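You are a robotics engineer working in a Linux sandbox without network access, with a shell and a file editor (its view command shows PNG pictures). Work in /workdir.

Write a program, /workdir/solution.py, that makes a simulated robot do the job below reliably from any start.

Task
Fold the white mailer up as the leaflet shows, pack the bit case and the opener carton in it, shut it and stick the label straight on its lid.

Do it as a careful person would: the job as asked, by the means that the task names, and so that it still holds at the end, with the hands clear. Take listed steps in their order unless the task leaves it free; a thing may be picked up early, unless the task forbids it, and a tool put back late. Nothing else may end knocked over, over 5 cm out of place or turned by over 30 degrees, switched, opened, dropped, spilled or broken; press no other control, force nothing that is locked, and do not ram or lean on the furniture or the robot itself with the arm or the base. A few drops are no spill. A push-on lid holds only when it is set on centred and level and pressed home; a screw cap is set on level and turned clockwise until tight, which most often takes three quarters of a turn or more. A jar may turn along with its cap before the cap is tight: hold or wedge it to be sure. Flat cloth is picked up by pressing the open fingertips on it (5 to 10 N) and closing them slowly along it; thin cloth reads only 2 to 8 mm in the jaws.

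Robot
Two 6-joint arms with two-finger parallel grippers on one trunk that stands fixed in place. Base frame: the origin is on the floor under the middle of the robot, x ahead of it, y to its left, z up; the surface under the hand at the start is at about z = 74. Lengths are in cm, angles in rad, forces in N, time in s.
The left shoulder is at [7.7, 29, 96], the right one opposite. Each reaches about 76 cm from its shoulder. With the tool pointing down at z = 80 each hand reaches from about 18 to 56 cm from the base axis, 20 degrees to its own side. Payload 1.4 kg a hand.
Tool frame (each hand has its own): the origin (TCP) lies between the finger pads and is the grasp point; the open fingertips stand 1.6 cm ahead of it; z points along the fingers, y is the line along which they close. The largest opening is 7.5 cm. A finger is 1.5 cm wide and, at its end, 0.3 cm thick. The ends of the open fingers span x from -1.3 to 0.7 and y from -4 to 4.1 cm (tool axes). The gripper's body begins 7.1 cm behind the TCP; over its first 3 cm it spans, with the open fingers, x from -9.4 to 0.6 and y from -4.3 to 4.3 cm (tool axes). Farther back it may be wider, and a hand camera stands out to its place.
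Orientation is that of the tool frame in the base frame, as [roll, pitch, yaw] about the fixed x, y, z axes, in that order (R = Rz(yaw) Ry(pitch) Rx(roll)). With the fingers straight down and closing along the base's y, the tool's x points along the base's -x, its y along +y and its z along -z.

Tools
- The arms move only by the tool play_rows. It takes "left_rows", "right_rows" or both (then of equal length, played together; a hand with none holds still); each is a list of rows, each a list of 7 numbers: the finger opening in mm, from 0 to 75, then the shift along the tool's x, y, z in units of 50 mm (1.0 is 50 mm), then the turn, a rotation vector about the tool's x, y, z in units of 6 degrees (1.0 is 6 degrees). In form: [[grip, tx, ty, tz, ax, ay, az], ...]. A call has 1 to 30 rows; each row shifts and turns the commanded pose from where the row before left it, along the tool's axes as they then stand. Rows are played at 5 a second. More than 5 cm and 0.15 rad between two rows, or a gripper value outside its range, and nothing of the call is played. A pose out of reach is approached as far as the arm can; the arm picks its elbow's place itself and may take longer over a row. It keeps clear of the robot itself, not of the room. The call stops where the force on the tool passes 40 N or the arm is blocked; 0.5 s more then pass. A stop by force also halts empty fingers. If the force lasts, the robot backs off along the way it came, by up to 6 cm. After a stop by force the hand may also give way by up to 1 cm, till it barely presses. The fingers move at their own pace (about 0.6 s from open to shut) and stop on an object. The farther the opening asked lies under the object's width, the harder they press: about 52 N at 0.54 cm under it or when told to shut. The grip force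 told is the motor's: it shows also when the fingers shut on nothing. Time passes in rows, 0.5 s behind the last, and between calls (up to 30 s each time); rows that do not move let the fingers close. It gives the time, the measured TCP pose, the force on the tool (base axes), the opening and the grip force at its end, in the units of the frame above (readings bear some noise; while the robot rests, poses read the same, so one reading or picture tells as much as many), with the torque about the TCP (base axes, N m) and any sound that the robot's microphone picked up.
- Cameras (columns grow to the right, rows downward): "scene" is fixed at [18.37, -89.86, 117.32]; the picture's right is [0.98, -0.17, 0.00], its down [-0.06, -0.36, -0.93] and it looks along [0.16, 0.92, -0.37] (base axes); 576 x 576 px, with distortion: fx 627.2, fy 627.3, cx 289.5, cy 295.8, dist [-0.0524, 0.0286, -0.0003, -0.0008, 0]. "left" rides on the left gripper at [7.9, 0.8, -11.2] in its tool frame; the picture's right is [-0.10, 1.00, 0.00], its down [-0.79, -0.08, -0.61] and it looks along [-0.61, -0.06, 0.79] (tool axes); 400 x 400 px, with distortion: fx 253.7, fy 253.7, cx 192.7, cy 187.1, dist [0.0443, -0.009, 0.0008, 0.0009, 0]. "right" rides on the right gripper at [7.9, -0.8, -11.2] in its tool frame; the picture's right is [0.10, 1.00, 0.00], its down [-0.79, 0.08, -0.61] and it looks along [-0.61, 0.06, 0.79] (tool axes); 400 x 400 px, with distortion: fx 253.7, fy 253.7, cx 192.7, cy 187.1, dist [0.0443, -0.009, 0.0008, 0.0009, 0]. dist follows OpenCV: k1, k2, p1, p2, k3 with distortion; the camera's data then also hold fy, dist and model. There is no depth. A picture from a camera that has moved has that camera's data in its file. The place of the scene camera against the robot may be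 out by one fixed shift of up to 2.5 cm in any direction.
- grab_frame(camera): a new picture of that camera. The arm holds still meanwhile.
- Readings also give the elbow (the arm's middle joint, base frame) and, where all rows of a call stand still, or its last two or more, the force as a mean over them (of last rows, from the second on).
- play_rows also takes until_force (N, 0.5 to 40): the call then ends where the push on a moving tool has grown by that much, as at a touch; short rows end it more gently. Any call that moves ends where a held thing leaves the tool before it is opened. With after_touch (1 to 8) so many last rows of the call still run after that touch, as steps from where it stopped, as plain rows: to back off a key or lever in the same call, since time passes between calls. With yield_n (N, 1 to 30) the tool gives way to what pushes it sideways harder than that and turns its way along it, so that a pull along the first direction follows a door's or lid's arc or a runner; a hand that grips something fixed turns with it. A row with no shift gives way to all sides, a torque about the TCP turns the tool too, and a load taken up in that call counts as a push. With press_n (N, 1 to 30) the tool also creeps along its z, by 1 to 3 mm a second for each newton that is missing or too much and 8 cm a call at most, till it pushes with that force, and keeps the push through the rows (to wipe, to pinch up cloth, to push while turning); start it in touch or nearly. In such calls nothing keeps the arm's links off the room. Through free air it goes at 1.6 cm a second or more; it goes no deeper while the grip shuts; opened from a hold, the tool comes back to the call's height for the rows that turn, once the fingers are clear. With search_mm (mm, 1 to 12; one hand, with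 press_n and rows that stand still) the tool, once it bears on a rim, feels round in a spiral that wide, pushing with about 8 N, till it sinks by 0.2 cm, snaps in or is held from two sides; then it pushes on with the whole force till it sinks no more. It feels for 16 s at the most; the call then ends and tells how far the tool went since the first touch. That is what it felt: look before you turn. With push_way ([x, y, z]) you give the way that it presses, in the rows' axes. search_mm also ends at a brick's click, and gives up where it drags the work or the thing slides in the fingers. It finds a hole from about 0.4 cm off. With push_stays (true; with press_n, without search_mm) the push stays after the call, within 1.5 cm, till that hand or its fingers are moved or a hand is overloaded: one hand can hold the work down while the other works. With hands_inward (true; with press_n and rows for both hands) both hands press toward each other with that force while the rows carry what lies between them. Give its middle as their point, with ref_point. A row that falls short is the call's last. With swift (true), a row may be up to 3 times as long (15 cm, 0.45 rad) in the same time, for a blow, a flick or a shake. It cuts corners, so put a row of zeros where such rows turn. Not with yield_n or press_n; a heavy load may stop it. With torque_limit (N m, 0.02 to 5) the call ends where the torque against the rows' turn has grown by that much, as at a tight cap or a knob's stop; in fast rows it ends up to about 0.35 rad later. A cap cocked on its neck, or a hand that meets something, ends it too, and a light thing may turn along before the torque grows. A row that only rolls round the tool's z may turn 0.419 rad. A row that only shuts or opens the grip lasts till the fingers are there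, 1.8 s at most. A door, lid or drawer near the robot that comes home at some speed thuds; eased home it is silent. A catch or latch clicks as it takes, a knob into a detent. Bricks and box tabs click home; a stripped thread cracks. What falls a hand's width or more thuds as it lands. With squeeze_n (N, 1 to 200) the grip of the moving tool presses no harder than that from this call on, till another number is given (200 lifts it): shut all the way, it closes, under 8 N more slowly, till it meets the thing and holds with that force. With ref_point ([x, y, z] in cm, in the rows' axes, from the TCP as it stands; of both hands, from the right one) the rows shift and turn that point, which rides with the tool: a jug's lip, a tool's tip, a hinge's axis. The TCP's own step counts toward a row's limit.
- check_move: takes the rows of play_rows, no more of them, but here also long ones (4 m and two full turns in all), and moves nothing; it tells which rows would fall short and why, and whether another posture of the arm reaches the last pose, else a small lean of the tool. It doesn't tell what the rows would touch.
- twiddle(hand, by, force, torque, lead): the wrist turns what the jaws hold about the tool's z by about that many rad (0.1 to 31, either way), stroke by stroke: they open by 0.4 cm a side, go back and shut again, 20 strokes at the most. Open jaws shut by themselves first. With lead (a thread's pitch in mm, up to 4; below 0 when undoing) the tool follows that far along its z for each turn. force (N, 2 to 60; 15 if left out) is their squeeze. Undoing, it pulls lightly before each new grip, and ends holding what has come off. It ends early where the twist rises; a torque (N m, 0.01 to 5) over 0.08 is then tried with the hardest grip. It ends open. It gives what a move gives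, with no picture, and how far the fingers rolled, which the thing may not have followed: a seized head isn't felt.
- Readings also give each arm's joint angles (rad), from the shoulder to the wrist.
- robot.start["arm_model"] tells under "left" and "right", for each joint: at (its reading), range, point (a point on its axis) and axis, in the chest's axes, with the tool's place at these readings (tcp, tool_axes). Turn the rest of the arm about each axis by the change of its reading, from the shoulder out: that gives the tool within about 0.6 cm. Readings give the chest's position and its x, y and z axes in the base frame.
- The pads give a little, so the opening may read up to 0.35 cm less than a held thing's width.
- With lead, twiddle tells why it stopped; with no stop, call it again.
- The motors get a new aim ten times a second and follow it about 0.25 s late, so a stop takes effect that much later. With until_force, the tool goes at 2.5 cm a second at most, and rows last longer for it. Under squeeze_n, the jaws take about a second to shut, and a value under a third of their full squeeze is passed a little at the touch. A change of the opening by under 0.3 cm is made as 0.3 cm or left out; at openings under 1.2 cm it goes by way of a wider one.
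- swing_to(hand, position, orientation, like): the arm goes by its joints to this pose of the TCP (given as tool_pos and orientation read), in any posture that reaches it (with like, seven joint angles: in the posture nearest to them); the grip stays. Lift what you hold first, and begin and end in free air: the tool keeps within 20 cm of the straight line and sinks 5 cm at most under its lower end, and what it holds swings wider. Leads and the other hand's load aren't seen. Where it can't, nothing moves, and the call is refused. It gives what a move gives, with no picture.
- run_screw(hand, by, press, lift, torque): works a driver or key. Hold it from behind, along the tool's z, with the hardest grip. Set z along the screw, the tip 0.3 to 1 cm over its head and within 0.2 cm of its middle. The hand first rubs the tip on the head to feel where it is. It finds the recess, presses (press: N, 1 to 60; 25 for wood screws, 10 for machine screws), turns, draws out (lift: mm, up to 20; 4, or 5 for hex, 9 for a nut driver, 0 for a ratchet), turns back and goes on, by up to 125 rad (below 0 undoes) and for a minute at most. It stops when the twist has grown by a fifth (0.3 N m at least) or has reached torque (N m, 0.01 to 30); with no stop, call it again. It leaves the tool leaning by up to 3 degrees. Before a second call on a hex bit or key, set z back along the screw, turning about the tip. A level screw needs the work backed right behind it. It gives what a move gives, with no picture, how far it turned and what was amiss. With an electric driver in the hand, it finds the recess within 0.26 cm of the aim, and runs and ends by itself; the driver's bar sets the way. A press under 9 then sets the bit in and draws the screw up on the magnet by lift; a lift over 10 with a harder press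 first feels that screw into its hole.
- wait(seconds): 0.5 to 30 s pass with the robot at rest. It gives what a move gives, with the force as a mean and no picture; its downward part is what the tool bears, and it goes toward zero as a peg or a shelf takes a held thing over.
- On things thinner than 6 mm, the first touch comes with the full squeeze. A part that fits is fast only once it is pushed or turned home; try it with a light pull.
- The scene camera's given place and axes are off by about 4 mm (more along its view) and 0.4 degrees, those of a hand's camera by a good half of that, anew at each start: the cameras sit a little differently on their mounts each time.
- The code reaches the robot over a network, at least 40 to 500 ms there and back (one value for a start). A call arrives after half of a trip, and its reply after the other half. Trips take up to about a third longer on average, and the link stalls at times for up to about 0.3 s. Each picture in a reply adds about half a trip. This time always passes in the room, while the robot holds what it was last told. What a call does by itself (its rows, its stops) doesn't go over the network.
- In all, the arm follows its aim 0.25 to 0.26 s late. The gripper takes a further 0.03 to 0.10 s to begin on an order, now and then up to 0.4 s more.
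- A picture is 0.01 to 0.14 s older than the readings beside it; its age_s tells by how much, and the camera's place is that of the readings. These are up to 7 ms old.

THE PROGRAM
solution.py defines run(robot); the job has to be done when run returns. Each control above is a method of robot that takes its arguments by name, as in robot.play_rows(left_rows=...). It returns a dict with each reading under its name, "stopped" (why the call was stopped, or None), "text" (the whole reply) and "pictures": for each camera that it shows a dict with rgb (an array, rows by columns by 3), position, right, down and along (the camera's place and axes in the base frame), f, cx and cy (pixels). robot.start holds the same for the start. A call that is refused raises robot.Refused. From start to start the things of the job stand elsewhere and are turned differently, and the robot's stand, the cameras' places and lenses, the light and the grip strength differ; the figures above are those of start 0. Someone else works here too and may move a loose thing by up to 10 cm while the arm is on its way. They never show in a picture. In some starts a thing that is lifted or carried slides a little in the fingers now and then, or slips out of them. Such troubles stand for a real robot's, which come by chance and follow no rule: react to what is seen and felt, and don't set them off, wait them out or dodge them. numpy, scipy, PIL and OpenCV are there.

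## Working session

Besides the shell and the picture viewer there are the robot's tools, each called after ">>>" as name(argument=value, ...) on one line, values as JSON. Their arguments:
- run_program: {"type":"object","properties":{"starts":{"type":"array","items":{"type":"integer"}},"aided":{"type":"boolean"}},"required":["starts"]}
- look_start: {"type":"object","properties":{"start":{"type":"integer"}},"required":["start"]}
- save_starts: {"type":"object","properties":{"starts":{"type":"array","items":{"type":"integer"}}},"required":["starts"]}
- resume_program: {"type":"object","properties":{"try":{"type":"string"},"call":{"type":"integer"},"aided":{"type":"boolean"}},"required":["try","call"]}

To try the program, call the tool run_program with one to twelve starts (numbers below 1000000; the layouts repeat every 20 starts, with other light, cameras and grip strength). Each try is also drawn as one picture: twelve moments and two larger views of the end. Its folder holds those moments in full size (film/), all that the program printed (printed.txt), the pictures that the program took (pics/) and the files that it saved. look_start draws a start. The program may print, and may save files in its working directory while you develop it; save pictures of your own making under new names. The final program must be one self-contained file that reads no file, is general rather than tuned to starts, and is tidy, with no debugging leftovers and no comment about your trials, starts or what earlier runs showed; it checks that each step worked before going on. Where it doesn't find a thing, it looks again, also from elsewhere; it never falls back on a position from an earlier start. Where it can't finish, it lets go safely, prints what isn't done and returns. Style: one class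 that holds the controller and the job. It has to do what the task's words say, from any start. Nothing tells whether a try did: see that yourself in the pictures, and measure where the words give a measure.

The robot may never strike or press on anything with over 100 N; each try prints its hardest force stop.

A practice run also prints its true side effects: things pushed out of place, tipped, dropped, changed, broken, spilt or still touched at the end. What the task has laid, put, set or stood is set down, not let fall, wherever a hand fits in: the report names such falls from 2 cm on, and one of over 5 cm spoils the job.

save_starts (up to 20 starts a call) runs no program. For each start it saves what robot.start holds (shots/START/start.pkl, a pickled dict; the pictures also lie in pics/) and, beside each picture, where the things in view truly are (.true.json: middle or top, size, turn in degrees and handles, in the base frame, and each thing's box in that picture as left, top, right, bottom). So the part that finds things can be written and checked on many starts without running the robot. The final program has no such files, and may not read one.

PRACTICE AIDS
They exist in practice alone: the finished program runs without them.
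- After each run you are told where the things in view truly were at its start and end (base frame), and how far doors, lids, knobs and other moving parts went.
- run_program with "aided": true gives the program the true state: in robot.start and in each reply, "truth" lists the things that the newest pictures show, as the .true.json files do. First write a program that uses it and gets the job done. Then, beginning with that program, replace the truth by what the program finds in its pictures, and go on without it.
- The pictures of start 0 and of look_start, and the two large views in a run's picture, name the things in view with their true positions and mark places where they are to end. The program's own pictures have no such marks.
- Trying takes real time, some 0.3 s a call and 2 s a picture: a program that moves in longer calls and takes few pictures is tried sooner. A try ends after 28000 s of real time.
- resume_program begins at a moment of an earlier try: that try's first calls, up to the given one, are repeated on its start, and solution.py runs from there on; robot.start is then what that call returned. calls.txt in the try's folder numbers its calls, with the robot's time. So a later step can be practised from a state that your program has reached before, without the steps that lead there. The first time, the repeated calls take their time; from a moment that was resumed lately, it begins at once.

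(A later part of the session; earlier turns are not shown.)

>>> run_program(starts=[43,32,34,33,60,63,66,72,73,77,41,44], aided=true)

```text
start 43: the program ran to its end; ended at 749 s after 436 calls; force stops 0; side effects: none; picture: runs/126_start43/film.png
truly, at the start (base frame, cm): white mailer middle [36.9, -8.0, 74.1], turned -98.0 degrees; bit case middle [37.9, 34.3, 74.9], turned -5.0 degrees; white mailer inside top [37.3, -8.1, 74.3], turned -98.0 degrees; opener carton middle [52.6, 39.3, 74.9], turned 30.0 degrees; label middle [49.9, -32.7, 81.5], turned -69.0 degrees; white mailer front wall middle [28.5, -6.9, 74.1], turned to 0.0 degrees (shut 90.0, open 0.0); white mailer right front ear middle [27.1, -18.2, 74.1], turned to -0.0 degrees (shut 90.0, open 0.0); white mailer left inner wall middle [39.5, 11.2, 74.1], turned to 0.0 degrees (shut 90.0, open 0.0); white mailer left front ear middle [30.1, 4.4, 74.1], turned to -0.0 degrees (shut 90.0, open 0.0); white mailer left wall top middle [39.0, 7.8, 74.1], turned to 0.0 degrees (shut 90.0, open 0.0); white mailer right outer wall middle [35.3, -20.4, 74.1], turned to -0.0 degrees (shut 90.0, open 0.0); white mailer left outer wall middle [38.5, 4.4, 74.1], turned to -0.0 degrees (shut 90.0, open 0.0); white mailer right wall top middle [34.8, -23.9, 74.1], turned to 0.0 degrees (shut 90.0, open 0.0); white mailer back wall middle [45.4, -9.1, 74.1], turned to -0.0 degrees (shut 90.0, open 0.0); white mailer right inner wall middle [34.4, -27.3, 74.1], turned to 0.0 degrees (shut 90.0, open 0.0); white mailer right back ear middle [43.7, -20.4, 74.1], turned to 0.0 degrees (shut 90.0, open 0.0)
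truly, at the end (base frame, cm): white mailer middle [39.2, 8.2, 74.1], turned -82.0 degrees; label middle [39.1, 6.2, 80.4], turned -82.0 degrees; white mailer left wall top middle [37.9, 17.1, 80.5], turned to 78.0 degrees (shut 90.0, open 0.0); white mailer right wall top middle [40.5, -0.7, 80.5], turned to 80.1 degrees (shut 90.0, open 0.0); white mailer left outer wall middle [37.9, 17.4, 77.3], turned to 89.7 degrees (shut 90.0, open 0.0); white mailer right outer wall middle [40.6, -1.1, 77.3], turned to 89.6 degrees (shut 90.0, open 0.0); white mailer left front ear middle [34.9, 16.7, 77.2], turned to 89.5 degrees (shut 90.0, open 0.0); white mailer left inner wall middle [38.0, 16.7, 77.5], turned to 101.2 degrees (shut 90.0, open 0.0); white mailer right front ear middle [37.5, -1.2, 77.2], turned to 89.5 degrees (shut 90.0, open 0.0); white mailer right inner wall middle [40.5, -0.4, 77.5], turned to 99.2 degrees (shut 90.0, open 0.0); white mailer left lid wing middle [38.3, 16.1, 77.9], turned to 95.1 degrees (shut 90.0, open 0.0); white mailer right lid wing middle [40.6, 0.4, 77.9], turned to 97.5 degrees (shut 90.0, open 0.0); white mailer lid middle [39.4, 8.2, 80.2], turned to 92.4 degrees (shut 90.0, open 0.0); label feeder middle [53.9, -31.1, 77.7], turned -69.0 degrees; white mailer tuck flap middle [34.2, 7.5, 77.2], turned to 87.1 degrees (shut 90.0, open 0.0); white mailer front wall middle [33.8, 7.4, 77.3], turned to 88.7 degrees (shut 90.0, open 0.0)
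truly, parts that move: white mailer front wall turns from 90 (shut) to 0 (open) degrees: 0 at the start, -1 to 158.7 on the way, 88.7 at the end; white mailer right front ear turns from 90 (shut) to 0 (open) degrees: -0 at the start, -70.4 to 145.7 on the way, 89.5 at the end; white mailer left inner wall turns from 90 (shut) to 0 (open) degrees: 0 at the start, 0 to 119.2 on the way, 101.2 at the end; white mailer left front ear turns from 90 (shut) to 0 (open) degrees: -0 at the start, -70.4 to 142.9 on the way, 89.5 at the end; white mailer left wall top turns from 90 (shut) to 0 (open) degrees: 0 at the start, 0 to 80.2 on the way, 78 at the end; white mailer right outer wall turns from 90 (shut) to 0 (open) degrees: -0 at the start, -0 to 90.4 on the way, 89.6 at the end; white mailer left outer wall turns from 90 (shut) to 0 (open) degrees: -0 at the start, -0 to 90.4 on the way, 89.7 at the end; white mailer right wall top turns from 90 (shut) to 0 (open) degrees: 0 at the start, 0 to 89.7 on the way, 80.1 at the end

start 32: the program ran to its end; ended at 759 s after 446 calls; force stops 0; side effects: none; picture: runs/126_start32/film.png
truly, at the start (base frame, cm): white mailer middle [38.8, 7.4, 74.1], turned -66.0 degrees; bit case middle [44.0, 38.2, 74.9], turned -105.0 degrees; white mailer inside top [39.2, 7.6, 74.3], turned -66.0 degrees; opener carton middle [55.4, 41.9, 74.9], turned 43.0 degrees; label middle [48.9, -24.9, 81.5], turned -109.0 degrees; label feeder middle [53.0, -26.3, 77.7], turned -109.0 degrees; white mailer left inner wall middle [30.8, 25.1, 74.1], turned to 0.0 degrees (shut 90.0, open 0.0); white mailer left wall top middle [32.3, 22.0, 74.1], turned to 0.0 degrees (shut 90.0, open 0.0); white mailer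 right front ear middle [35.9, -6.4, 74.1], turned to -0.0 degrees (shut 90.0, open 0.0); white mailer right inner wall middle [46.8, -10.3, 74.1], turned to 0.0 degrees (shut 90.0, open 0.0); white mailer left outer wall middle [33.7, 18.8, 74.1], turned to -0.0 degrees (shut 90.0, open 0.0); white mailer right wall top middle [45.4, -7.2, 74.1], turned to 0.0 degrees (shut 90.0, open 0.0); white mailer left back ear middle [41.8, 21.2, 74.1], turned to 0.0 degrees (shut 90.0, open 0.0); white mailer left front ear middle [26.5, 14.3, 74.1], turned to -0.0 degrees (shut 90.0, open 0.0); white mailer right outer wall middle [44.0, -4.0, 74.1], turned to -0.0 degrees (shut 90.0, open 0.0)
truly, at the end (base frame, cm): white mailer middle [37.9, 11.4, 74.1], turned -75.0 degrees; label middle [37.9, 9.4, 80.4], turned -75.0 degrees; white mailer right wall top middle [40.3, 2.7, 80.5], turned to 79.9 degrees (shut 90.0, open 0.0); white mailer left wall top middle [35.5, 20.1, 80.5], turned to 78.3 degrees (shut 90.0, open 0.0); white mailer right outer wall middle [40.4, 2.4, 77.3], turned to 89.6 degrees (shut 90.0, open 0.0); white mailer left outer wall middle [35.5, 20.4, 77.3], turned to 89.7 degrees (shut 90.0, open 0.0); white mailer right front ear middle [37.3, 1.9, 77.2], turned to 89.5 degrees (shut 90.0, open 0.0); white mailer right inner wall middle [40.2, 3.0, 77.5], turned to 99.3 degrees (shut 90.0, open 0.0); white mailer right lid wing middle [40.3, 3.6, 77.9], turned to 91.0 degrees (shut 90.0, open 0.0); white mailer left front ear middle [32.5, 19.3, 77.2], turned to 89.5 degrees (shut 90.0, open 0.0); white mailer left inner wall middle [35.6, 19.7, 77.5], turned to 100.9 degrees (shut 90.0, open 0.0); white mailer left lid wing middle [36.1,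 19.0, 77.9], turned to 99.5 degrees (shut 90.0, open 0.0); label feeder middle [53.0, -26.3, 77.7], turned -109.0 degrees; white mailer lid middle [38.0, 11.4, 80.2], turned to 92.4 degrees (shut 90.0, open 0.0); white mailer tuck flap middle [33.0, 10.1, 77.2], turned to 87.1 degrees (shut 90.0, open 0.0); white mailer front wall middle [32.6, 9.9, 77.3], turned to 88.3 degrees (shut 90.0, open 0.0)
truly, parts that move: white mailer left inner wall turns from 90 (shut) to 0 (open) degrees: 0 at the start, 0 to 119.7 on the way, 100.9 at the end; white mailer left wall top turns from 90 (shut) to 0 (open) degrees: 0 at the start, 0 to 81 on the way, 78.3 at the end; white mailer right front ear turns from 90 (shut) to 0 (open) degrees: -0 at the start, -72.9 to 139.5 on the way, 89.5 at the end; white mailer right inner wall turns from 90 (shut) to 0 (open) degrees: 0 at the start, 0 to 111 on the way, 99.3 at the end; white mailer left outer wall turns from 90 (shut) to 0 (open) degrees: -0 at the start, -0 to 90.4 on the way, 89.7 at the end; white mailer right wall top turns from 90 (shut) to 0 (open) degrees: 0 at the start, 0 to 88.5 on the way, 79.9 at the end; white mailer left back ear turns from 90 (shut) to 0 (open) degrees: 0 at the start, -74.7 to 146.1 on the way, 89.5 at the end; white mailer left front ear turns from 90 (shut) to 0 (open) degrees: -0 at the start, -72.9 to 143.2 on the way, 89.5 at the end

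start 34: the program ran to its end; ended at 833 s after 509 calls; force stops 1, the hardest at 49 N; side effects: none; picture: runs/126_start34/film.png
truly, at the start (base frame, cm): white mailer middle [27.5, -1.0, 74.1], turned -116.0 degrees; bit case middle [28.3, 39.4, 74.9], turned 137.0 degrees; white mailer inside top [27.8, -1.2, 74.3], turned -116.0 degrees; opener carton middle [44.1, 27.5, 74.9], turned 78.0 degrees; label middle [41.5, -29.1, 81.5], turned -100.0 degrees; white mailer right back ear middle [30.0, -14.9, 74.1], turned to 0.0 degrees (shut 90.0, open 0.0); white mailer back wall middle [35.2, -4.7, 74.1], turned to -0.0 degrees (shut 90.0, open 0.0); white mailer left inner wall middle [36.0, 16.5, 74.1], turned to 0.0 degrees (shut 90.0, open 0.0); white mailer right outer wall middle [22.0, -12.2, 74.1], turned to -0.0 degrees (shut 90.0, open 0.0); white mailer right lid wing middle [38.1, -17.9, 74.1], turned to 0.0 degrees (shut 90.0, open 0.0); white mailer left wall top middle [34.5, 13.4, 74.1], turned to 0.0 degrees (shut 90.0, open 0.0); white mailer lid middle [42.7, -8.4, 74.1], turned to -0.0 degrees (shut 90.0, open 0.0); white mailer right wall top middle [20.5, -15.4, 74.1], turned to 0.0 degrees (shut 90.0, open 0.0); white mailer left front ear middle [24.9, 12.9, 74.1], turned to -0.0 degrees (shut 90.0, open 0.0); white mailer left outer wall middle [33.0, 10.2, 74.1], turned to -0.0 degrees (shut 90.0, open 0.0); white mailer right inner wall middle [19.0, -18.4, 74.1], turned to 0.0 degrees (shut 90.0, open 0.0)
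truly, at the end (base frame, cm): white mailer middle [37.9, 10.5, 74.1], turned -78.0 degrees; label middle [37.8, 8.7, 80.4], turned -78.0 degrees; white mailer right wall top middle [39.8, 1.7, 80.5], turned to 79.5 degrees (shut 90.0, open 0.0); white mailer left wall top middle [36.0, 19.4, 80.5], turned to 76.4 degrees (shut 90.0, open 0.0); white mailer right outer wall middle [39.8, 1.4, 77.3], turned to 89.6 degrees (shut 90.0, open 0.0); white mailer left outer wall middle [35.9, 19.7, 77.3], turned to 89.7 degrees (shut 90.0, open 0.0); white mailer right inner wall middle [39.7, 2.1, 77.5], turned to 99.7 degrees (shut 90.0, open 0.0); white mailer right lid wing middle [39.8, 2.7, 77.9], turned to 93.9 degrees (shut 90.0, open 0.0); white mailer left inner wall middle [36.0, 19.0, 77.5], turned to 102.8 degrees (shut 90.0, open 0.0); white mailer left front ear middle [33.0, 18.7, 77.2], turned to 89.5 degrees (shut 90.0, open 0.0); white mailer left lid wing middle [36.5, 18.3, 77.9], turned to 98.4 degrees (shut 90.0, open 0.0); label feeder middle [45.8, -29.8, 77.7], turned -99.0 degrees; white mailer lid middle [38.1, 10.6, 80.2], turned to 92.9 degrees (shut 90.0, open 0.0); white mailer tuck flap middle [32.9, 9.5, 77.2], turned to 86.5 degrees (shut 90.0, open 0.0); white mailer front wall middle [32.6, 9.4, 77.3], turned to 89.5 degrees (shut 90.0, open 0.0); white mailer back wall middle [43.2, 11.7, 77.3], turned to 89.6 degrees (shut 90.0, open 0.0)
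truly, parts that move: white mailer right back ear turns from 90 (shut) to 0 (open) degrees: 0 at the start, -75.9 to 154.6 on the way, 89.5 at the end; white mailer back wall turns from 90 (shut) to 0 (open) degrees: -0 at the start, -0 to 162.1 on the way, 89.6 at the end; white mailer left inner wall turns from 90 (shut) to 0 (open) degrees: 0 at the start, 0 to 111.3 on the way, 102.8 at the end; white mailer right outer wall turns from 90 (shut) to 0 (open) degrees: -0 at the start, -0 to 90.4 on the way, 89.6 at the end; white mailer right lid wing turns from 90 (shut) to 0 (open) degrees: 0 at the start, 0 to 160.9 on the way, 93.9 at the end; white mailer left wall top turns from 90 (shut) to 0 (open) degrees: 0 at the start, 0 to 80.6 on the way, 76.4 at the end; white mailer lid turns from 90 (shut) to 0 (open) degrees: -0 at the start, -54.2 to 93 on the way, 92.9 at the end; white mailer right wall top turns from 90 (shut) to 0 (open) degrees: 0 at the start, 0 to 89.3 on the way, 79.5 at the end
Trying to fold the right side: a move was stopped (stopped in row 3 (left hand): the force on the tool passed its limit at 49 N (the readings are from after the stop); the commanded pose is now the measured one).

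start 33: the program ran to its end; ended at 627 s after 358 calls; force stops 1, the hardest at 53 N; side effects: none; picture: runs/126_start33/film.png
truly, at the start (base frame, cm): white mailer middle [29.1, -16.5, 74.1], turned -91.0 degrees; bit case middle [28.8, 18.5, 74.9], turned -10.0 degrees; white mailer inside top [29.5, -16.5, 74.3], turned -91.0 degrees; opener carton middle [45.7, 14.4, 74.9], turned 13.0 degrees; label middle [41.2, -51.6, 81.5], turned -70.0 degrees; white mailer left inner wall middle [29.3, 2.9, 74.1], turned to 0.0 degrees (shut 90.0, open 0.0); white mailer left wall top middle [29.3, -0.5, 74.1], turned to 0.0 degrees (shut 90.0, open 0.0); white mailer left outer wall middle [29.2, -4.0, 74.1], turned to -0.0 degrees (shut 90.0, open 0.0); white mailer left front ear middle [20.8, -5.0, 74.1], turned to -0.0 degrees (shut 90.0, open 0.0); white mailer right outer wall middle [28.9, -29.0, 74.1], turned to -0.0 degrees (shut 90.0, open 0.0); white mailer left back ear middle [37.6, -5.2, 74.1], turned to 0.0 degrees (shut 90.0, open 0.0); white mailer right back ear middle [37.3, -28.0, 74.1], turned to 0.0 degrees (shut 90.0, open 0.0); white mailer right wall top middle [28.9, -32.5, 74.1], turned to 0.0 degrees (shut 90.0, open 0.0); white mailer back wall middle [37.6, -16.6, 74.1], turned to -0.0 degrees (shut 90.0, open 0.0); white mailer right front ear middle [20.5, -27.8, 74.1], turned to -0.0 degrees (shut 90.0, open 0.0); white mailer right inner wall middle [28.8, -35.9, 74.1], turned to 0.0 degrees (shut 90.0, open 0.0)
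truly, at the end (base frame, cm): white mailer middle [47.8, 23.3, 82.8], turned -34.0 degrees; bit case middle [35.2, 35.2, 74.9], turned -1.0 degrees; white mailer inside top [47.9, 23.8, 82.9], turned -34.0 degrees; opener carton middle [51.4, 35.7, 74.9], turned 0.0 degrees; label middle [41.2, -51.6, 81.5], turned -70.0 degrees; white mailer tuck flap middle [42.2, 43.6, 88.9], turned to 0.1 degrees (shut 90.0, open 0.0); white mailer right front ear middle [46.4, 20.6, 92.6], turned to 82.6 degrees (shut 90.0, open 0.0); white mailer lid middle [44.8, 36.4, 86.6], turned to -27.5 degrees (shut 90.0, open 0.0); white mailer front wall middle [42.3, 20.5, 83.9], turned to 89.6 degrees (shut 90.0, open 0.0); white mailer right outer wall middle [51.4, 20.8, 94.5], turned to 0.0 degrees (shut 90.0, open 0.0); white mailer left lid wing middle [41.2, 38.4, 76.9], turned to 12.2 degrees (shut 90.0, open 0.0); white mailer right inner wall middle [53.5, 19.4, 100.9], turned to -0.8 degrees (shut 90.0, open 0.0); white mailer right lid wing middle [47.8, 34.3, 96.4], turned to -0.0 degrees (shut 90.0, open 0.0); white mailer right back ear middle [49.9, 26.0, 92.5], turned to 86.2 degrees (shut 90.0, open 0.0); white mailer left wall top middle [40.3, 28.5, 76.6], turned to 85.4 degrees (shut 90.0, open 0.0); white mailer back wall middle [48.6, 29.8, 83.9], turned to 83.4 degrees (shut 90.0, open 0.0)
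truly, parts that move: white mailer left inner wall turns from 90 (shut) to 0 (open) degrees: 0 at the start, 0 to 117 on the way, 93.9 at the end; white mailer left wall top turns from 90 (shut) to 0 (open) degrees: 0 at the start, 0 to 85.4 on the way, 85.4 at the end; white mailer left outer wall turns from 90 (shut) to 0 (open) degrees: -0 at the start, -0.1 to 90.4 on the way, 89.6 at the end; white mailer left front ear turns from 90 (shut) to 0 (open) degrees: -0 at the start, -63.5 to 141.2 on the way, 89.5 at the end; white mailer right outer wall turns from 90 (shut) to 0 (open) degrees: -0 at the start, -0 to 1.3 on the way, 0 at the end; white mailer left back ear turns from 90 (shut) to 0 (open) degrees: 0 at the start, -75.4 to 145.6 on the way, 89.4 at the end; white mailer right back ear turns from 90 (shut) to 0 (open) degrees: 0 at the start, -75.4 to 150.5 on the way, 86.2 at the end; white mailer right wall top turns from 90 (shut) to 0 (open) degrees: 0 at the start, -0.4 to 0 on the way, -0.2 at the end
Trying to fold the right side: a move was stopped (stopped in row 3 (left hand): the force on the tool passed its limit at 53 N (the readings are from after the stop); the commanded pose is now the measured one).
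Trying to fold the right side: the left hand missed the side wall.
Trying to fold the right side: the left hand missed the side wall.
Trying to fold the right side: the side wall slipped from the fingers.
Trying to fold the right side: the left hand missed the side wall.
Trying to fold the right side: a move was stopped (stopped in row 10 (left hand): the arm was blocked (forearm on something outside); the commanded pose is now the measured one).
Not done: fold the right side, crease the tuck flap, pack the bit case, pack the opener carton, fold the wings, shut the lid, peel the label, stick the label on.

start 60: the program ran to its end; ended at 734 s after 483 calls; force stops 1, the hardest at 41 N; side effects: none; picture: runs/126_start60/film.png
truly, at the start (base frame, cm): white mailer middle [29.2, -3.4, 74.1], turned -81.0 degrees; bit case middle [27.1, 31.7, 74.9], turned 56.0 degrees; white mailer inside top [29.6, -3.3, 74.3], turned -81.0 degrees; opener carton middle [38.4, 27.7, 74.9], turned 87.0 degrees; label middle [36.3, -43.3, 81.5], turned -115.0 degrees; white mailer right outer wall middle [31.0, -15.8, 74.1], turned to -0.0 degrees (shut 90.0, open 0.0); white mailer left wall top middle [26.8, 12.4, 74.1], turned to 0.0 degrees (shut 90.0, open 0.0); white mailer left back ear middle [35.8, 9.1, 74.1], turned to 0.0 degrees (shut 90.0, open 0.0); white mailer left outer wall middle [27.3, 9.0, 74.1], turned to -0.0 degrees (shut 90.0, open 0.0); white mailer right wall top middle [31.6, -19.2, 74.1], turned to 0.0 degrees (shut 90.0, open 0.0); white mailer left inner wall middle [26.3, 15.8, 74.1], turned to 0.0 degrees (shut 90.0, open 0.0); white mailer right back ear middle [39.2, -13.4, 74.1], turned to 0.0 degrees (shut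 90.0, open 0.0); white mailer right front ear middle [22.6, -15.9, 74.1], turned to -0.0 degrees (shut 90.0, open 0.0); white mailer right inner wall middle [32.1, -22.6, 74.1], turned to 0.0 degrees (shut 90.0, open 0.0); white mailer left lid wing middle [44.4, 9.5, 74.1], turned to 0.0 degrees (shut 90.0, open 0.0); white mailer left front ear middle [19.2, 6.6, 74.1], turned to -0.0 degrees (shut 90.0, open 0.0)
truly, at the end (base frame, cm): white mailer middle [38.7, 10.4, 74.1], turned -78.0 degrees; label middle [39.0, 8.4, 80.4], turned -78.0 degrees; white mailer left wall top middle [36.8, 19.2, 80.5], turned to 78.5 degrees (shut 90.0, open 0.0); white mailer right wall top middle [40.6, 1.5, 80.5], turned to 80.3 degrees (shut 90.0, open 0.0); white mailer left outer wall middle [36.7, 19.5, 77.3], turned to 89.6 degrees (shut 90.0, open 0.0); white mailer left inner wall middle [36.8, 18.8, 77.5], turned to 100.7 degrees (shut 90.0, open 0.0); white mailer left front ear middle [33.7, 18.5, 77.2], turned to 89.5 degrees (shut 90.0, open 0.0); white mailer right outer wall middle [40.6, 1.2, 77.3], turned to 89.6 degrees (shut 90.0, open 0.0); white mailer right inner wall middle [40.5, 1.9, 77.5], turned to 98.9 degrees (shut 90.0, open 0.0); white mailer right lid wing middle [40.9, 2.6, 77.9], turned to 93.2 degrees (shut 90.0, open 0.0); white mailer lid middle [39.1, 10.4, 80.2], turned to 94.8 degrees (shut 90.0, open 0.0); white mailer tuck flap middle [33.8, 9.3, 77.2], turned to 84.4 degrees (shut 90.0, open 0.0); white mailer front wall middle [33.3, 9.2, 77.3], turned to 88.4 degrees (shut 90.0, open 0.0); white mailer back wall middle [44.1, 11.5, 77.3], turned to 87.7 degrees (shut 90.0, open 0.0); white mailer leaflet middle [69.3, -0.8,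 87.3], turned -84.0 degrees; label feeder middle [40.2, -45.1, 77.7], turned -115.0 degrees
truly, parts that move: white mailer right outer wall turns from 90 (shut) to 0 (open) degrees: -0 at the start, -0 to 90.4 on the way, 89.6 at the end; white mailer left wall top turns from 90 (shut) to 0 (open) degrees: 0 at the start, 0 to 80.9 on the way, 78.5 at the end; white mailer left back ear turns from 90 (shut) to 0 (open) degrees: 0 at the start, -75.1 to 148.3 on the way, 89.5 at the end; white mailer left outer wall turns from 90 (shut) to 0 (open) degrees: -0 at the start, -0 to 90.4 on the way, 89.6 at the end; white mailer right wall top turns from 90 (shut) to 0 (open) degrees: 0 at the start, 0 to 89.2 on the way, 80.3 at the end; white mailer left inner wall turns from 90 (shut) to 0 (open) degrees: 0 at the start, 0 to 119.4 on the way, 100.7 at the end; white mailer right back ear turns from 90 (shut) to 0 (open) degrees: 0 at the start, -75.1 to 150 on the way, 89.5 at the end; white mailer right front ear turns from 90 (shut) to 0 (open) degrees: -0 at the start, -70.6 to 143.3 on the way, 89.5 at the end

start 63: the program ran to its end; ended at 742 s after 453 calls; force stops 0; side effects: none; picture: runs/126_start63/film.png
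truly, at the start (base frame, cm): white mailer middle [36.9, -8.0, 74.1], turned -98.0 degrees; bit case middle [37.9, 34.3, 74.9], turned -5.0 degrees; white mailer inside top [37.3, -8.0, 74.3], turned -98.0 degrees; opener carton middle [52.6, 39.4, 74.9], turned 30.0 degrees; label middle [50.0, -32.7, 81.5], turned -69.0 degrees; white mailer front wall middle [28.5, -6.9, 74.1], turned to 0.0 degrees (shut 90.0, open 0.0); white mailer right front ear middle [27.1, -18.2, 74.1], turned to -0.0 degrees (shut 90.0, open 0.0); white mailer right outer wall middle [35.3, -20.4, 74.1], turned to -0.0 degrees (shut 90.0, open 0.0); white mailer left front ear middle [30.1, 4.4, 74.1], turned to -0.0 degrees (shut 90.0, open 0.0); white mailer right wall top middle [34.8, -23.8, 74.1], turned to 0.0 degrees (shut 90.0, open 0.0); white mailer left outer wall middle [38.5, 4.4, 74.1], turned to -0.0 degrees (shut 90.0, open 0.0); white mailer back wall middle [45.4, -9.1, 74.1], turned to -0.0 degrees (shut 90.0, open 0.0); white mailer right inner wall middle [34.4, -27.2, 74.1], turned to 0.0 degrees (shut 90.0, open 0.0); white mailer right back ear middle [43.8, -20.4, 74.1], turned to 0.0 degrees (shut 90.0, open 0.0); white mailer left wall top middle [39.0, 7.9, 74.1], turned to 0.0 degrees (shut 90.0, open 0.0); white mailer left back ear middle [46.7, 2.2, 74.1], turned to 0.0 degrees (shut 90.0, open 0.0)
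truly, at the end (base frame, cm): white mailer middle [38.5, 10.1, 74.1], turned -81.0 degrees; label middle [38.3, 8.5, 80.4], turned -81.0 degrees; white mailer right wall top middle [39.8, 1.2, 80.5], turned to 79.6 degrees (shut 90.0, open 0.0); white mailer left wall top middle [37.1, 19.0, 80.5], turned to 78.6 degrees (shut 90.0, open 0.0); white mailer right outer wall middle [39.9, 0.9, 77.3], turned to 89.6 degrees (shut 90.0, open 0.0); white mailer right inner wall middle [39.8, 1.6, 77.5], turned to 99.6 degrees (shut 90.0, open 0.0); white mailer right lid wing middle [39.8, 2.2, 77.9], turned to 93.8 degrees (shut 90.0, open 0.0); white mailer left outer wall middle [37.0, 19.4, 77.3], turned to 89.7 degrees (shut 90.0, open 0.0); white mailer left front ear middle [34.0, 18.6, 77.2], turned to 89.5 degrees (shut 90.0, open 0.0); white mailer left inner wall middle [37.1, 18.7, 77.5], turned to 100.6 degrees (shut 90.0, open 0.0); white mailer left lid wing middle [37.4, 17.9, 77.9], turned to 98.3 degrees (shut 90.0, open 0.0); white mailer lid middle [38.5, 10.1, 80.2], turned to 91.3 degrees (shut 90.0, open 0.0); white mailer tuck flap middle [33.4, 9.3, 77.2], turned to 88.3 degrees (shut 90.0, open 0.0); white mailer front wall middle [33.1, 9.3, 77.3], turned to 89.1 degrees (shut 90.0, open 0.0); white mailer back wall middle [43.7, 10.9, 77.3], turned to 91.2 degrees (shut 90.0, open 0.0); label feeder middle [54.0, -31.1, 77.7], turned -69.0 degrees
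truly, parts that move: white mailer front wall turns from 90 (shut) to 0 (open) degrees: 0 at the start, 0 to 158.4 on the way, 89.1 at the end; white mailer right front ear turns from 90 (shut) to 0 (open) degrees: -0 at the start, -69.4 to 149.4 on the way, 89.5 at the end; white mailer right outer wall turns from 90 (shut) to 0 (open) degrees: -0 at the start, -0.1 to 90.4 on the way, 89.6 at the end; white mailer left front ear turns from 90 (shut) to 0 (open) degrees: -0 at the start, -69.4 to 140.1 on the way, 89.5 at the end; white mailer right wall top turns from 90 (shut) to 0 (open) degrees: 0 at the start, 0 to 89 on the way, 79.6 at the end; white mailer left outer wall turns from 90 (shut) to 0 (open) degrees: -0 at the start, -0 to 90.4 on the way, 89.7 at the end; white mailer back wall turns from 90 (shut) to 0 (open) degrees: -0 at the start, -0 to 162.5 on the way, 91.2 at the end; white mailer right inner wall turns from 90 (shut) to 0 (open) degrees: 0 at the start, 0 to 118.7 on the way, 99.6 at the end

start 66: the program ran to its end; ended at 443 s after 292 calls; force stops 0; side effects: swap box on the floor; picture: runs/126_start66/film.png
truly, at the start (base frame, cm): white mailer middle [41.3, 2.1, 74.1], turned -99.0 degrees; bit case middle [46.5, 39.4, 74.9], turned 10.0 degrees; white mailer inside top [41.7, 2.0, 74.3], turned -99.0 degrees; opener carton middle [61.0, 43.5, 74.9], turned -23.0 degrees; label middle [52.9, -28.0, 81.5], turned -86.0 degrees; white mailer right front ear middle [31.3, -7.9, 74.1], turned to -0.0 degrees (shut 90.0, open 0.0); white mailer front wall middle [32.9, 3.3, 74.1], turned to 0.0 degrees (shut 90.0, open 0.0); white mailer right outer wall middle [39.4, -10.3, 74.1], turned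 to -0.0 degrees (shut 90.0, open 0.0); white mailer right wall top middle [38.9, -13.7, 74.1], turned to 0.0 degrees (shut 90.0, open 0.0); white mailer right inner wall middle [38.4, -17.1, 74.1], turned to 0.0 degrees (shut 90.0, open 0.0); white mailer left front ear middle [34.7, 14.6, 74.1], turned to -0.0 degrees (shut 90.0, open 0.0); white mailer left inner wall middle [44.2, 21.3, 74.1], turned to 0.0 degrees (shut 90.0, open 0.0); white mailer left wall top middle [43.7, 17.9, 74.1], turned to 0.0 degrees (shut 90.0, open 0.0); white mailer left outer wall middle [43.1, 14.4, 74.1], turned to -0.0 degrees (shut 90.0, open 0.0); white mailer right back ear middle [47.9, -10.4, 74.1], turned to 0.0 degrees (shut 90.0, open 0.0); white mailer back wall middle [49.8, 0.8, 74.1], turned to -0.0 degrees (shut 90.0, open 0.0)
truly, at the end (base frame, cm): white mailer middle [27.7, 21.4, 5.4], turned -62.0 degrees; bit case middle [46.5, 39.4, 74.9], turned 10.0 degrees; white mailer inside top [27.9, 21.5, 5.0], turned -62.0 degrees; opener carton middle [61.0, 43.5, 74.9], turned -23.0 degrees; label middle [52.9, -28.0, 81.5], turned -86.0 degrees; label feeder middle [57.2, -27.7, 77.7], turned -86.0 degrees
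truly, parts that move: white mailer right front ear turns from 90 (shut) to 0 (open) degrees: -0 at the start, -0 to 1.7 on the way, 1.4 at the end; white mailer front wall turns from 90 (shut) to 0 (open) degrees: 0 at the start, -0.6 to 0.3 on the way, 0.3 at the end; white mailer right outer wall turns from 90 (shut) to 0 (open) degrees: -0 at the start, -0 to 1.4 on the way, 0.8 at the end; white mailer right wall top turns from 90 (shut) to 0 (open) degrees: 0 at the start, 0 to 0.1 on the way, 0.1 at the end; white mailer right inner wall turns from 90 (shut) to 0 (open) degrees: 0 at the start, 0 to 0 on the way, -0 at the end; white mailer left front ear turns from 90 (shut) to 0 (open) degrees: -0 at the start, -0 to 1.6 on the way, 1.1 at the end; white mailer left inner wall turns from 90 (shut) to 0 (open) degrees: 0 at the start, 0 to 0 on the way, -0 at the end; white mailer left wall top turns from 90 (shut) to 0 (open) degrees: 0 at the start, 0 to 0.1 on the way, 0.1 at the end
Trying to fold the back wall: the back wall does not follow the lid.
Trying to fold the back wall: a move was stopped (out of reach).
Trying to fold the back wall: a move was stopped (out of reach).
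Trying to fold the back wall: a move was stopped (out of reach).
Trying to fold the back wall: a move was stopped (out of reach).
Trying to fold the back wall: a move was stopped (out of reach).
Not done: fold the back wall, fold the front wall, fold the left side, fold the right side, crease the tuck flap, pack the bit case, pack the opener carton, fold the wings, shut the lid, peel the label, stick the label on.

start 72: the program ran to its end; ended at 811 s after 474 calls; force stops 0; side effects: none; picture: runs/126_start72/film.png
truly, at the start (base frame, cm): white mailer middle [38.8, 7.4, 74.1], turned -66.0 degrees; bit case middle [44.0, 38.2, 74.9], turned -105.0 degrees; white mailer inside top [39.2, 7.6, 74.3], turned -66.0 degrees; opener carton middle [55.4, 41.9, 74.9], turned 43.0 degrees; label middle [48.9, -24.9, 81.5], turned -109.0 degrees; white mailer left inner wall middle [30.8, 25.1, 74.1], turned to 0.0 degrees (shut 90.0, open 0.0); white mailer left wall top middle [32.3, 22.0, 74.1], turned to 0.0 degrees (shut 90.0, open 0.0); white mailer front wall middle [31.1, 3.9, 74.1], turned to 0.0 degrees (shut 90.0, open 0.0); white mailer left back ear middle [41.8, 21.2, 74.1], turned to 0.0 degrees (shut 90.0, open 0.0); white mailer left outer wall middle [33.7, 18.8, 74.1], turned to -0.0 degrees (shut 90.0, open 0.0); white mailer right front ear middle [35.9, -6.4, 74.1], turned to -0.0 degrees (shut 90.0, open 0.0); white mailer left lid wing middle [50.0, 24.0, 74.1], turned to 0.0 degrees (shut 90.0, open 0.0); white mailer left front ear middle [26.5, 14.3, 74.1], turned to -0.0 degrees (shut 90.0, open 0.0); white mailer right outer wall middle [44.0, -4.0, 74.1], turned to -0.0 degrees (shut 90.0, open 0.0);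 white mailer right wall top middle [45.4, -7.2, 74.1], turned to 0.0 degrees (shut 90.0, open 0.0); white mailer back wall middle [46.7, 10.9, 74.1], turned to -0.0 degrees (shut 90.0, open 0.0)
truly, at the end (base frame, cm): white mailer middle [38.4, 10.7, 74.1], turned -79.0 degrees; label middle [38.2, 9.2, 80.4], turned -79.0 degrees; white mailer right wall top middle [40.2, 1.9, 80.5], turned to 79.6 degrees (shut 90.0, open 0.0); white mailer left wall top middle [36.6, 19.6, 80.5], turned to 77.7 degrees (shut 90.0, open 0.0); white mailer right outer wall middle [40.3, 1.6, 77.3], turned to 89.6 degrees (shut 90.0, open 0.0); white mailer right inner wall middle [40.1, 2.3, 77.5], turned to 99.6 degrees (shut 90.0, open 0.0); white mailer right lid wing middle [40.2, 2.9, 77.9], turned to 93.3 degrees (shut 90.0, open 0.0); white mailer left outer wall middle [36.6, 19.9, 77.3], turned to 89.7 degrees (shut 90.0, open 0.0); white mailer left inner wall middle [36.7, 19.2, 77.5], turned to 101.5 degrees (shut 90.0, open 0.0); white mailer left lid wing middle [37.0, 18.5, 77.9], turned to 99.2 degrees (shut 90.0, open 0.0); label feeder middle [53.0, -26.3, 77.7], turned -109.0 degrees; white mailer lid middle [38.5, 10.8, 80.2], turned to 91.9 degrees (shut 90.0, open 0.0); white mailer tuck flap middle [33.4, 9.7, 77.2], turned to 87.6 degrees (shut 90.0, open 0.0); white mailer front wall middle [33.1, 9.7, 77.3], turned to 89.2 degrees (shut 90.0, open 0.0); white mailer back wall middle [43.7, 11.8, 77.3], turned to 90.6 degrees (shut 90.0, open 0.0)
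truly, parts that move: white mailer left inner wall turns from 90 (shut) to 0 (open) degrees: 0 at the start, 0 to 117.9 on the way, 101.5 at the end; white mailer left wall top turns from 90 (shut) to 0 (open) degrees: 0 at the start, 0 to 80.2 on the way, 77.7 at the end; white mailer front wall turns from 90 (shut) to 0 (open) degrees: 0 at the start, 0 to 159 on the way, 89.2 at the end; white mailer left back ear turns from 90 (shut) to 0 (open) degrees: 0 at the start, -75.5 to 142.5 on the way, 89.5 at the end; white mailer left outer wall turns from 90 (shut) to 0 (open) degrees: -0 at the start, -0 to 90.4 on the way, 89.7 at the end; white mailer right front ear turns from 90 (shut) to 0 (open) degrees: -0 at the start, -71.3 to 149 on the way, 89.5 at the end; white mailer left lid wing turns from 90 (shut) to 0 (open) degrees: 0 at the start, 0 to 169.1 on the way, 99.2 at the end; white mailer left front ear turns from 90 (shut) to 0 (open) degrees: -0 at the start, -71.3 to 141.1 on the way, 89.5 at the end
Trying to pack the opener carton: the opener carton slipped from the fingers.

start 73: the program ran to its end; ended at 746 s after 489 calls; force stops 0; side effects: none; picture: runs/126_start73/film.png
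truly, at the start (base frame, cm): white mailer middle [29.1, -16.5, 74.1], turned -91.0 degrees; bit case middle [28.8, 18.5, 74.9], turned -10.0 degrees; white mailer inside top [29.5, -16.5, 74.3], turned -91.0 degrees; opener carton middle [45.7, 14.4, 74.9], turned 13.0 degrees; label middle [41.2, -51.6, 81.5], turned -70.0 degrees; white mailer left inner wall middle [29.3, 2.9, 74.1], turned to 0.0 degrees (shut 90.0, open 0.0); white mailer left wall top middle [29.3, -0.5, 74.1], turned to 0.0 degrees (shut 90.0, open 0.0); white mailer right outer wall middle [28.9, -29.0, 74.1], turned to -0.0 degrees (shut 90.0, open 0.0); white mailer right wall top middle [28.9, -32.5, 74.1], turned to 0.0 degrees (shut 90.0, open 0.0); white mailer right inner wall middle [28.8, -35.9, 74.1], turned to 0.0 degrees (shut 90.0, open 0.0); white mailer left outer wall middle [29.2, -4.0, 74.1], turned to -0.0 degrees (shut 90.0, open 0.0); white mailer right back ear middle [37.3, -28.0, 74.1], turned to 0.0 degrees (shut 90.0, open 0.0); white mailer left front ear middle [20.8, -5.0, 74.1], turned to -0.0 degrees (shut 90.0, open 0.0); white mailer right front ear middle [20.5, -27.8, 74.1], turned to -0.0 degrees (shut 90.0, open 0.0); white mailer left back ear middle [37.6, -5.2, 74.1], turned to 0.0 degrees (shut 90.0, open 0.0); white mailer back wall middle [37.6, -16.6, 74.1], turned to -0.0 degrees (shut 90.0, open 0.0)
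truly, at the end (base frame, cm): label middle [40.5, 6.2, 80.4], turned -84.0 degrees; white mailer left wall top middle [38.6, 16.6, 80.5], turned to 78.4 degrees (shut 90.0, open 0.0); white mailer right wall top middle [40.8, -1.3, 80.5], turned to 79.8 degrees (shut 90.0, open 0.0); white mailer left outer wall middle [38.6, 16.9, 77.3], turned to 89.7 degrees (shut 90.0, open 0.0); white mailer right outer wall middle [40.9, -1.7, 77.3], turned to 89.6 degrees (shut 90.0, open 0.0); white mailer left inner wall middle [38.7, 16.2, 77.5], turned to 100.8 degrees (shut 90.0, open 0.0); white mailer left front ear middle [35.6, 16.2, 77.2], turned to 89.5 degrees (shut 90.0, open 0.0); white mailer right inner wall middle [40.8, -1.0, 77.5], turned to 99.4 degrees (shut 90.0, open 0.0); white mailer right lid wing middle [41.0, -0.1, 77.9], turned to 99.3 degrees (shut 90.0, open 0.0); white mailer lid middle [40.0, 7.6, 80.2], turned to 93.6 degrees (shut 90.0, open 0.0); white mailer tuck flap middle [34.7, 7.0, 77.2], turned to 85.7 degrees (shut 90.0, open 0.0); white mailer front wall middle [34.3, 6.9, 77.3], turned to 88.4 degrees (shut 90.0, open 0.0); white mailer back wall middle [45.1, 8.3, 77.3], turned to 88.9 degrees (shut 90.0, open 0.0); white mailer leaflet middle [70.8, -7.2, 87.3], turned -85.0 degrees; label feeder middle [45.2, -50.1, 77.7], turned -70.0 degrees
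truly, parts that move: white mailer left inner wall turns from 90 (shut) to 0 (open) degrees: 0 at the start, 0 to 118.1 on the way, 100.8 at the end; white mailer left wall top turns from 90 (shut) to 0 (open) degrees: 0 at the start, 0 to 80.6 on the way, 78.4 at the end; white mailer right outer wall turns from 90 (shut) to 0 (open) degrees: -0 at the start, -0 to 90.4 on the way, 89.6 at the end; white mailer right wall top turns from 90 (shut) to 0 (open) degrees: 0 at the start, 0 to 89.1 on the way, 79.8 at the end; white mailer right inner wall turns from 90 (shut) to 0 (open) degrees: 0 at the start, 0 to 110.8 on the way, 99.4 at the end; white mailer left outer wall turns from 90 (shut) to 0 (open) degrees: -0 at the start, -0 to 90.4 on the way, 89.7 at the end; white mailer right back ear turns from 90 (shut) to 0 (open) degrees: 0 at the start, -74.5 to 146.1 on the way, 89.5 at the end; white mailer left front ear turns from 90 (shut) to 0 (open) degrees: -0 at the start, -72.7 to 135.7 on the way, 89.5 at the end

start 77: the program ran to its end; ended at 1191 s after 678 calls; force stops 0; side effects: none; picture: runs/126_start77/film.png
truly, at the start (base frame, cm): white mailer middle [31.2, -1.3, 74.1], turned -100.0 degrees; bit case middle [27.2, 28.8, 74.9], turned -17.0 degrees; white mailer inside top [31.6, -1.4, 74.3], turned -100.0 degrees; opener carton middle [43.7, 27.7, 74.9], turned -177.0 degrees; label middle [44.2, -35.1, 81.5], turned -123.0 degrees; white mailer left inner wall middle [34.6, 17.8, 74.1], turned to 0.0 degrees (shut 90.0, open 0.0); white mailer left wall top middle [34.0, 14.4, 74.1], turned to 0.0 degrees (shut 90.0, open 0.0); white mailer left outer wall middle [33.4, 11.0, 74.1], turned to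 -0.0 degrees (shut 90.0, open 0.0); white mailer left back ear middle [41.5, 8.4, 74.1], turned to 0.0 degrees (shut 90.0, open 0.0); white mailer left front ear middle [24.9, 11.4, 74.1], turned to -0.0 degrees (shut 90.0, open 0.0); white mailer left lid wing middle [49.8, 6.1, 74.1], turned to 0.0 degrees (shut 90.0, open 0.0); white mailer right front ear middle [21.0, -11.0, 74.1], turned to -0.0 degrees (shut 90.0, open 0.0); white mailer right outer wall middle [29.1, -13.6, 74.1], turned to -0.0 degrees (shut 90.0, open 0.0); white mailer right wall top middle [28.4, -17.0, 74.1], turned to 0.0 degrees (shut 90.0, open 0.0); white mailer front wall middle [22.8, 0.2, 74.1], turned to 0.0 degrees (shut 90.0, open 0.0); white mailer back wall middle [39.7, -2.8, 74.1], turned to -0.0 degrees (shut 90.0, open 0.0)
truly, at the end (base frame, cm): white mailer middle [42.5, 9.1, 74.1], turned -80.0 degrees; bit case middle [40.7, 7.7, 75.2], turned -91.0 degrees; label middle [44.2, -35.1, 81.5], turned -123.0 degrees; white mailer left wall top middle [41.0, 18.0, 80.5], turned to 78.0 degrees (shut 90.0, open 0.0); white mailer left lid wing middle [40.9, 17.0, 78.9], turned to 94.4 degrees (shut 90.0, open 0.0); white mailer left outer wall middle [40.9, 18.3, 77.3], turned to 89.7 degrees (shut 90.0, open 0.0); white mailer left front ear middle [37.8, 17.4, 77.4], turned to 89.5 degrees (shut 90.0, open 0.0); white mailer left inner wall middle [41.1, 17.6, 77.5], turned to 101.2 degrees (shut 90.0, open 0.0); white mailer right wall top middle [44.0, 0.2, 80.5], turned to 80.5 degrees (shut 90.0, open 0.0); white mailer lid middle [42.6, 9.1, 81.2], turned to 81.1 degrees (shut 90.0, open 0.0); white mailer right lid wing middle [43.6, 1.3, 78.9], turned to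 98.3 degrees (shut 90.0, open 0.0); white mailer right outer wall middle [44.0, -0.1, 77.3], turned to 89.6 degrees (shut 90.0, open 0.0); white mailer right front ear middle [40.7, -0.3, 77.4], turned to 89.5 degrees (shut 90.0, open 0.0); white mailer tuck flap middle [37.4, 8.2, 79.1], turned to 95.8 degrees (shut 90.0, open 0.0); white mailer front wall middle [36.9, 8.1, 77.3], turned to 85.0 degrees (shut 90.0, open 0.0); white mailer back wall middle [47.8, 10.0, 77.3], turned to 91.0 degrees (shut 90.0, open 0.0)
truly, parts that move: white mailer left inner wall turns from 90 (shut) to 0 (open) degrees: 0 at the start, 0 to 110.2 on the way, 101.2 at the end; white mailer left wall top turns from 90 (shut) to 0 (open) degrees: 0 at the start, 0 to 82.7 on the way, 78 at the end; white mailer left outer wall turns from 90 (shut) to 0 (open) degrees: -0 at the start, -0 to 90.4 on the way, 89.7 at the end; white mailer left back ear turns from 90 (shut) to 0 (open) degrees: 0 at the start, -76.3 to 145.7 on the way, 89.5 at the end; white mailer left front ear turns from 90 (shut) to 0 (open) degrees: -0 at the start, -70.4 to 142.8 on the way, 89.5 at the end; white mailer left lid wing turns from 90 (shut) to 0 (open) degrees: 0 at the start, 0 to 164.1 on the way, 94.4 at the end; white mailer right front ear turns from 90 (shut) to 0 (open) degrees: -0 at the start, -70.4 to 146.9 on the way, 89.5 at the end; white mailer right outer wall turns from 90 (shut) to 0 (open) degrees: -0 at the start, -0 to 90.4 on the way, 89.6 at the end
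Trying to crease the tuck flap: the right hand missed the tuck flap.
Trying to crease the tuck flap: the right hand missed the tuck flap.
Trying to fold the wings: the opener carton has slid under a wing.
Trying to fold the wings: the opener carton has slid under a wing.
Trying to shut the lid: the lid does not shut.
Trying to shut the lid: the lid does not shut.
Trying to shut the lid: the lid does not shut.
Trying to shut the lid: the lid does not shut.
Trying to shut the lid: the lid does not shut.
Trying to shut the lid: the lid does not shut.
Not done: shut the lid, peel the label, stick the label on.

start 41: the program ran to its end; ended at 979 s after 514 calls; force stops 0; side effects: none; picture: runs/126_start41/film.png
truly, at the start (base frame, cm): white mailer middle [26.0, -4.1, 74.1], turned -115.0 degrees; bit case middle [33.3, 34.1, 74.9], turned 139.0 degrees; white mailer inside top [26.4, -4.3, 74.3], turned -115.0 degrees; opener carton middle [43.6, 26.9, 74.9], turned 86.0 degrees; label middle [39.2, -40.0, 81.5], turned -74.0 degrees; white mailer right back ear middle [28.7, -18.0, 74.1], turned to 0.0 degrees (shut 90.0, open 0.0); white mailer left inner wall middle [34.4, 13.4, 74.1], turned to 0.0 degrees (shut 90.0, open 0.0); white mailer back wall middle [33.8, -7.8, 74.1], turned to -0.0 degrees (shut 90.0, open 0.0); white mailer left wall top middle [32.9, 10.3, 74.1], turned to 0.0 degrees (shut 90.0, open 0.0); white mailer right lid wing middle [36.8, -20.9, 74.1], turned to 0.0 degrees (shut 90.0, open 0.0); white mailer right outer wall middle [20.7, -15.4, 74.1], turned to -0.0 degrees (shut 90.0, open 0.0); white mailer lid middle [41.3, -11.4, 74.1], turned to -0.0 degrees (shut 90.0, open 0.0); white mailer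 left outer wall middle [31.4, 7.2, 74.1], turned to -0.0 degrees (shut 90.0, open 0.0); white mailer right wall top middle [19.2, -18.5, 74.1], turned to 0.0 degrees (shut 90.0, open 0.0); white mailer left front ear middle [23.3, 9.8, 74.1], turned to -0.0 degrees (shut 90.0, open 0.0); white mailer right inner wall middle [17.7, -21.6, 74.1], turned to 0.0 degrees (shut 90.0, open 0.0)
truly, at the end (base frame, cm): white mailer middle [39.0, 10.0, 74.1], turned -77.0 degrees; label middle [39.3, 8.1, 80.4], turned -78.0 degrees; white mailer right wall top middle [41.1, 1.2, 80.5], turned to 80.3 degrees (shut 90.0, open 0.0); white mailer left wall top middle [37.0, 18.8, 80.5], turned to 79.7 degrees (shut 90.0, open 0.0); white mailer right outer wall middle [41.1, 0.9, 77.3], turned to 89.6 degrees (shut 90.0, open 0.0); white mailer left outer wall middle [37.0, 19.1, 77.3], turned to 89.6 degrees (shut 90.0, open 0.0); white mailer right inner wall middle [41.0, 1.5, 77.5], turned to 99.0 degrees (shut 90.0, open 0.0); white mailer left front ear middle [34.0, 18.1, 77.2], turned to 89.5 degrees (shut 90.0, open 0.0); white mailer left inner wall middle [37.1, 18.4, 77.5], turned to 99.5 degrees (shut 90.0, open 0.0); white mailer right lid wing middle [41.2, 2.2, 77.9], turned to 94.5 degrees (shut 90.0, open 0.0); white mailer left lid wing middle [37.6, 17.7, 77.9], turned to 97.8 degrees (shut 90.0, open 0.0); white mailer lid middle [39.3, 10.0, 80.2], turned to 93.3 degrees (shut 90.0, open 0.0); white mailer tuck flap middle [34.1, 8.8, 77.2], turned to 86.0 degrees (shut 90.0, open 0.0); white mailer front wall middle [33.7, 8.7, 77.3], turned to 88.3 degrees (shut 90.0, open 0.0); white mailer back wall middle [44.3, 11.2, 77.3], turned to 89.2 degrees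 (shut 90.0, open 0.0); white mailer leaflet middle [70.5, -6.5, 87.3], turned -82.0 degrees
truly, parts that move: white mailer right back ear turns from 90 (shut) to 0 (open) degrees: 0 at the start, -74.7 to 153.3 on the way, 89.5 at the end; white mailer left inner wall turns from 90 (shut) to 0 (open) degrees: 0 at the start, 0 to 117.3 on the way, 99.5 at the end; white mailer back wall turns from 90 (shut) to 0 (open) degrees: -0 at the start, -0 to 161.5 on the way, 89.2 at the end; white mailer left wall top turns from 90 (shut) to 0 (open) degrees: 0 at the start, 0 to 89.9 on the way, 79.7 at the end; white mailer right lid wing turns from 90 (shut) to 0 (open) degrees: 0 at the start, 0 to 160.9 on the way, 94.5 at the end; white mailer right outer wall turns from 90 (shut) to 0 (open) degrees: -0 at the start, -0 to 90.4 on the way, 89.6 at the end; white mailer lid turns from 90 (shut) to 0 (open) degrees: -0 at the start, -53.6 to 93.7 on the way, 93.3 at the end; white mailer left outer wall turns from 90 (shut) to 0 (open) degrees: -0 at the start, -0 to 90.4 on the way, 89.6 at the end

start 44: the program ran to its end; ended at 831 s after 444 calls; force stops 0; side effects: none; picture: runs/126_start44/film.png
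truly, at the start (base frame, cm): white mailer middle [34.7, 0.9, 74.1], turned -105.0 degrees; bit case middle [33.6, 46.7, 74.9], turned 90.0 degrees; white mailer inside top [35.1, 0.8, 74.3], turned -105.0 degrees; opener carton middle [45.9, 47.5, 74.9], turned 102.0 degrees; label middle [46.3, -30.7, 81.5], turned -61.0 degrees; white mailer left inner wall middle [39.8, 19.7, 74.1], turned to 0.0 degrees (shut 90.0, open 0.0); white mailer left wall top middle [38.9, 16.4, 74.1], turned to 0.0 degrees (shut 90.0, open 0.0); white mailer left outer wall middle [38.0, 13.0, 74.1], turned to -0.0 degrees (shut 90.0, open 0.0); white mailer left front ear middle [29.5, 14.1, 74.1], turned to -0.0 degrees (shut 90.0, open 0.0); label feeder middle [50.0, -28.6, 77.7], turned -61.0 degrees; white mailer left back ear middle [45.8, 9.7, 74.1], turned to 0.0 degrees (shut 90.0, open 0.0); white mailer right inner wall middle [29.7, -17.8, 74.1], turned to 0.0 degrees (shut 90.0, open 0.0); white mailer right wall top middle [30.6, -14.5, 74.1], turned to 0.0 degrees (shut 90.0, open 0.0); white mailer front wall middle [26.5, 3.1, 74.1], turned to 0.0 degrees (shut 90.0, open 0.0); white mailer left lid wing middle [53.8, 6.7, 74.1], turned to 0.0 degrees (shut 90.0, open 0.0); white mailer right outer wall middle [31.5, -11.1, 74.1], turned to -0.0 degrees (shut 90.0, open 0.0)
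truly, at the end (base frame, cm): white mailer middle [40.1, 9.6, 74.1], turned -81.0 degrees; label middle [40.7, 7.8, 80.4], turned -82.0 degrees; white mailer right wall top middle [41.6, 0.7, 80.5], turned to 79.6 degrees (shut 90.0, open 0.0); white mailer left wall top middle [38.7, 18.5, 80.5], turned to 78.6 degrees (shut 90.0, open 0.0); white mailer right outer wall middle [41.6, 0.3, 77.3], turned to 89.6 degrees (shut 90.0, open 0.0); white mailer right inner wall middle [41.5, 1.0, 77.5], turned to 99.6 degrees (shut 90.0, open 0.0); white mailer left outer wall middle [38.7, 18.8, 77.3], turned to 89.7 degrees (shut 90.0, open 0.0); white mailer right lid wing middle [41.6, 1.7, 77.9], turned to 95.8 degrees (shut 90.0, open 0.0); white mailer left inner wall middle [38.8, 18.1, 77.5], turned to 100.7 degrees (shut 90.0, open 0.0); label feeder middle [50.0, -28.6, 77.7], turned -61.0 degrees; white mailer lid middle [40.3, 9.6, 80.2], turned to 92.2 degrees (shut 90.0, open 0.0); white mailer tuck flap middle [35.1, 8.7, 77.2], turned to 87.4 degrees (shut 90.0, open 0.0); white mailer front wall middle [34.8, 8.7, 77.3], turned to 90.1 degrees (shut 90.0, open 0.0); white mailer back wall middle [45.5, 10.4, 77.3], turned to 90.4 degrees (shut 90.0, open 0.0); white mailer leaflet middle [74.2, 19.3, 87.3], turned -86.0 degrees
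truly, parts that move: white mailer left inner wall turns from 90 (shut) to 0 (open) degrees: 0 at the start, 0 to 118.8 on the way, 100.7 at the end; white mailer left wall top turns from 90 (shut) to 0 (open) degrees: 0 at the start, 0 to 80.2 on the way, 78.6 at the end; white mailer left outer wall turns from 90 (shut) to 0 (open) degrees: -0 at the start, -0 to 90.4 on the way, 89.7 at the end; white mailer left front ear turns from 90 (shut) to 0 (open) degrees: -0 at the start, -74 to 144.5 on the way, 89.5 at the end; white mailer left back ear turns from 90 (shut) to 0 (open) degrees: 0 at the start, -74.9 to 150 on the way, 89.5 at the end; white mailer right inner wall turns from 90 (shut) to 0 (open) degrees: 0 at the start, 0 to 116.5 on the way, 99.6 at the end; white mailer right wall top turns from 90 (shut) to 0 (open) degrees: 0 at the start, 0 to 89.7 on the way, 79.6 at the end; white mailer front wall turns from 90 (shut) to 0 (open) degrees: 0 at the start, 0 to 159.8 on the way, 90.1 at the end
```

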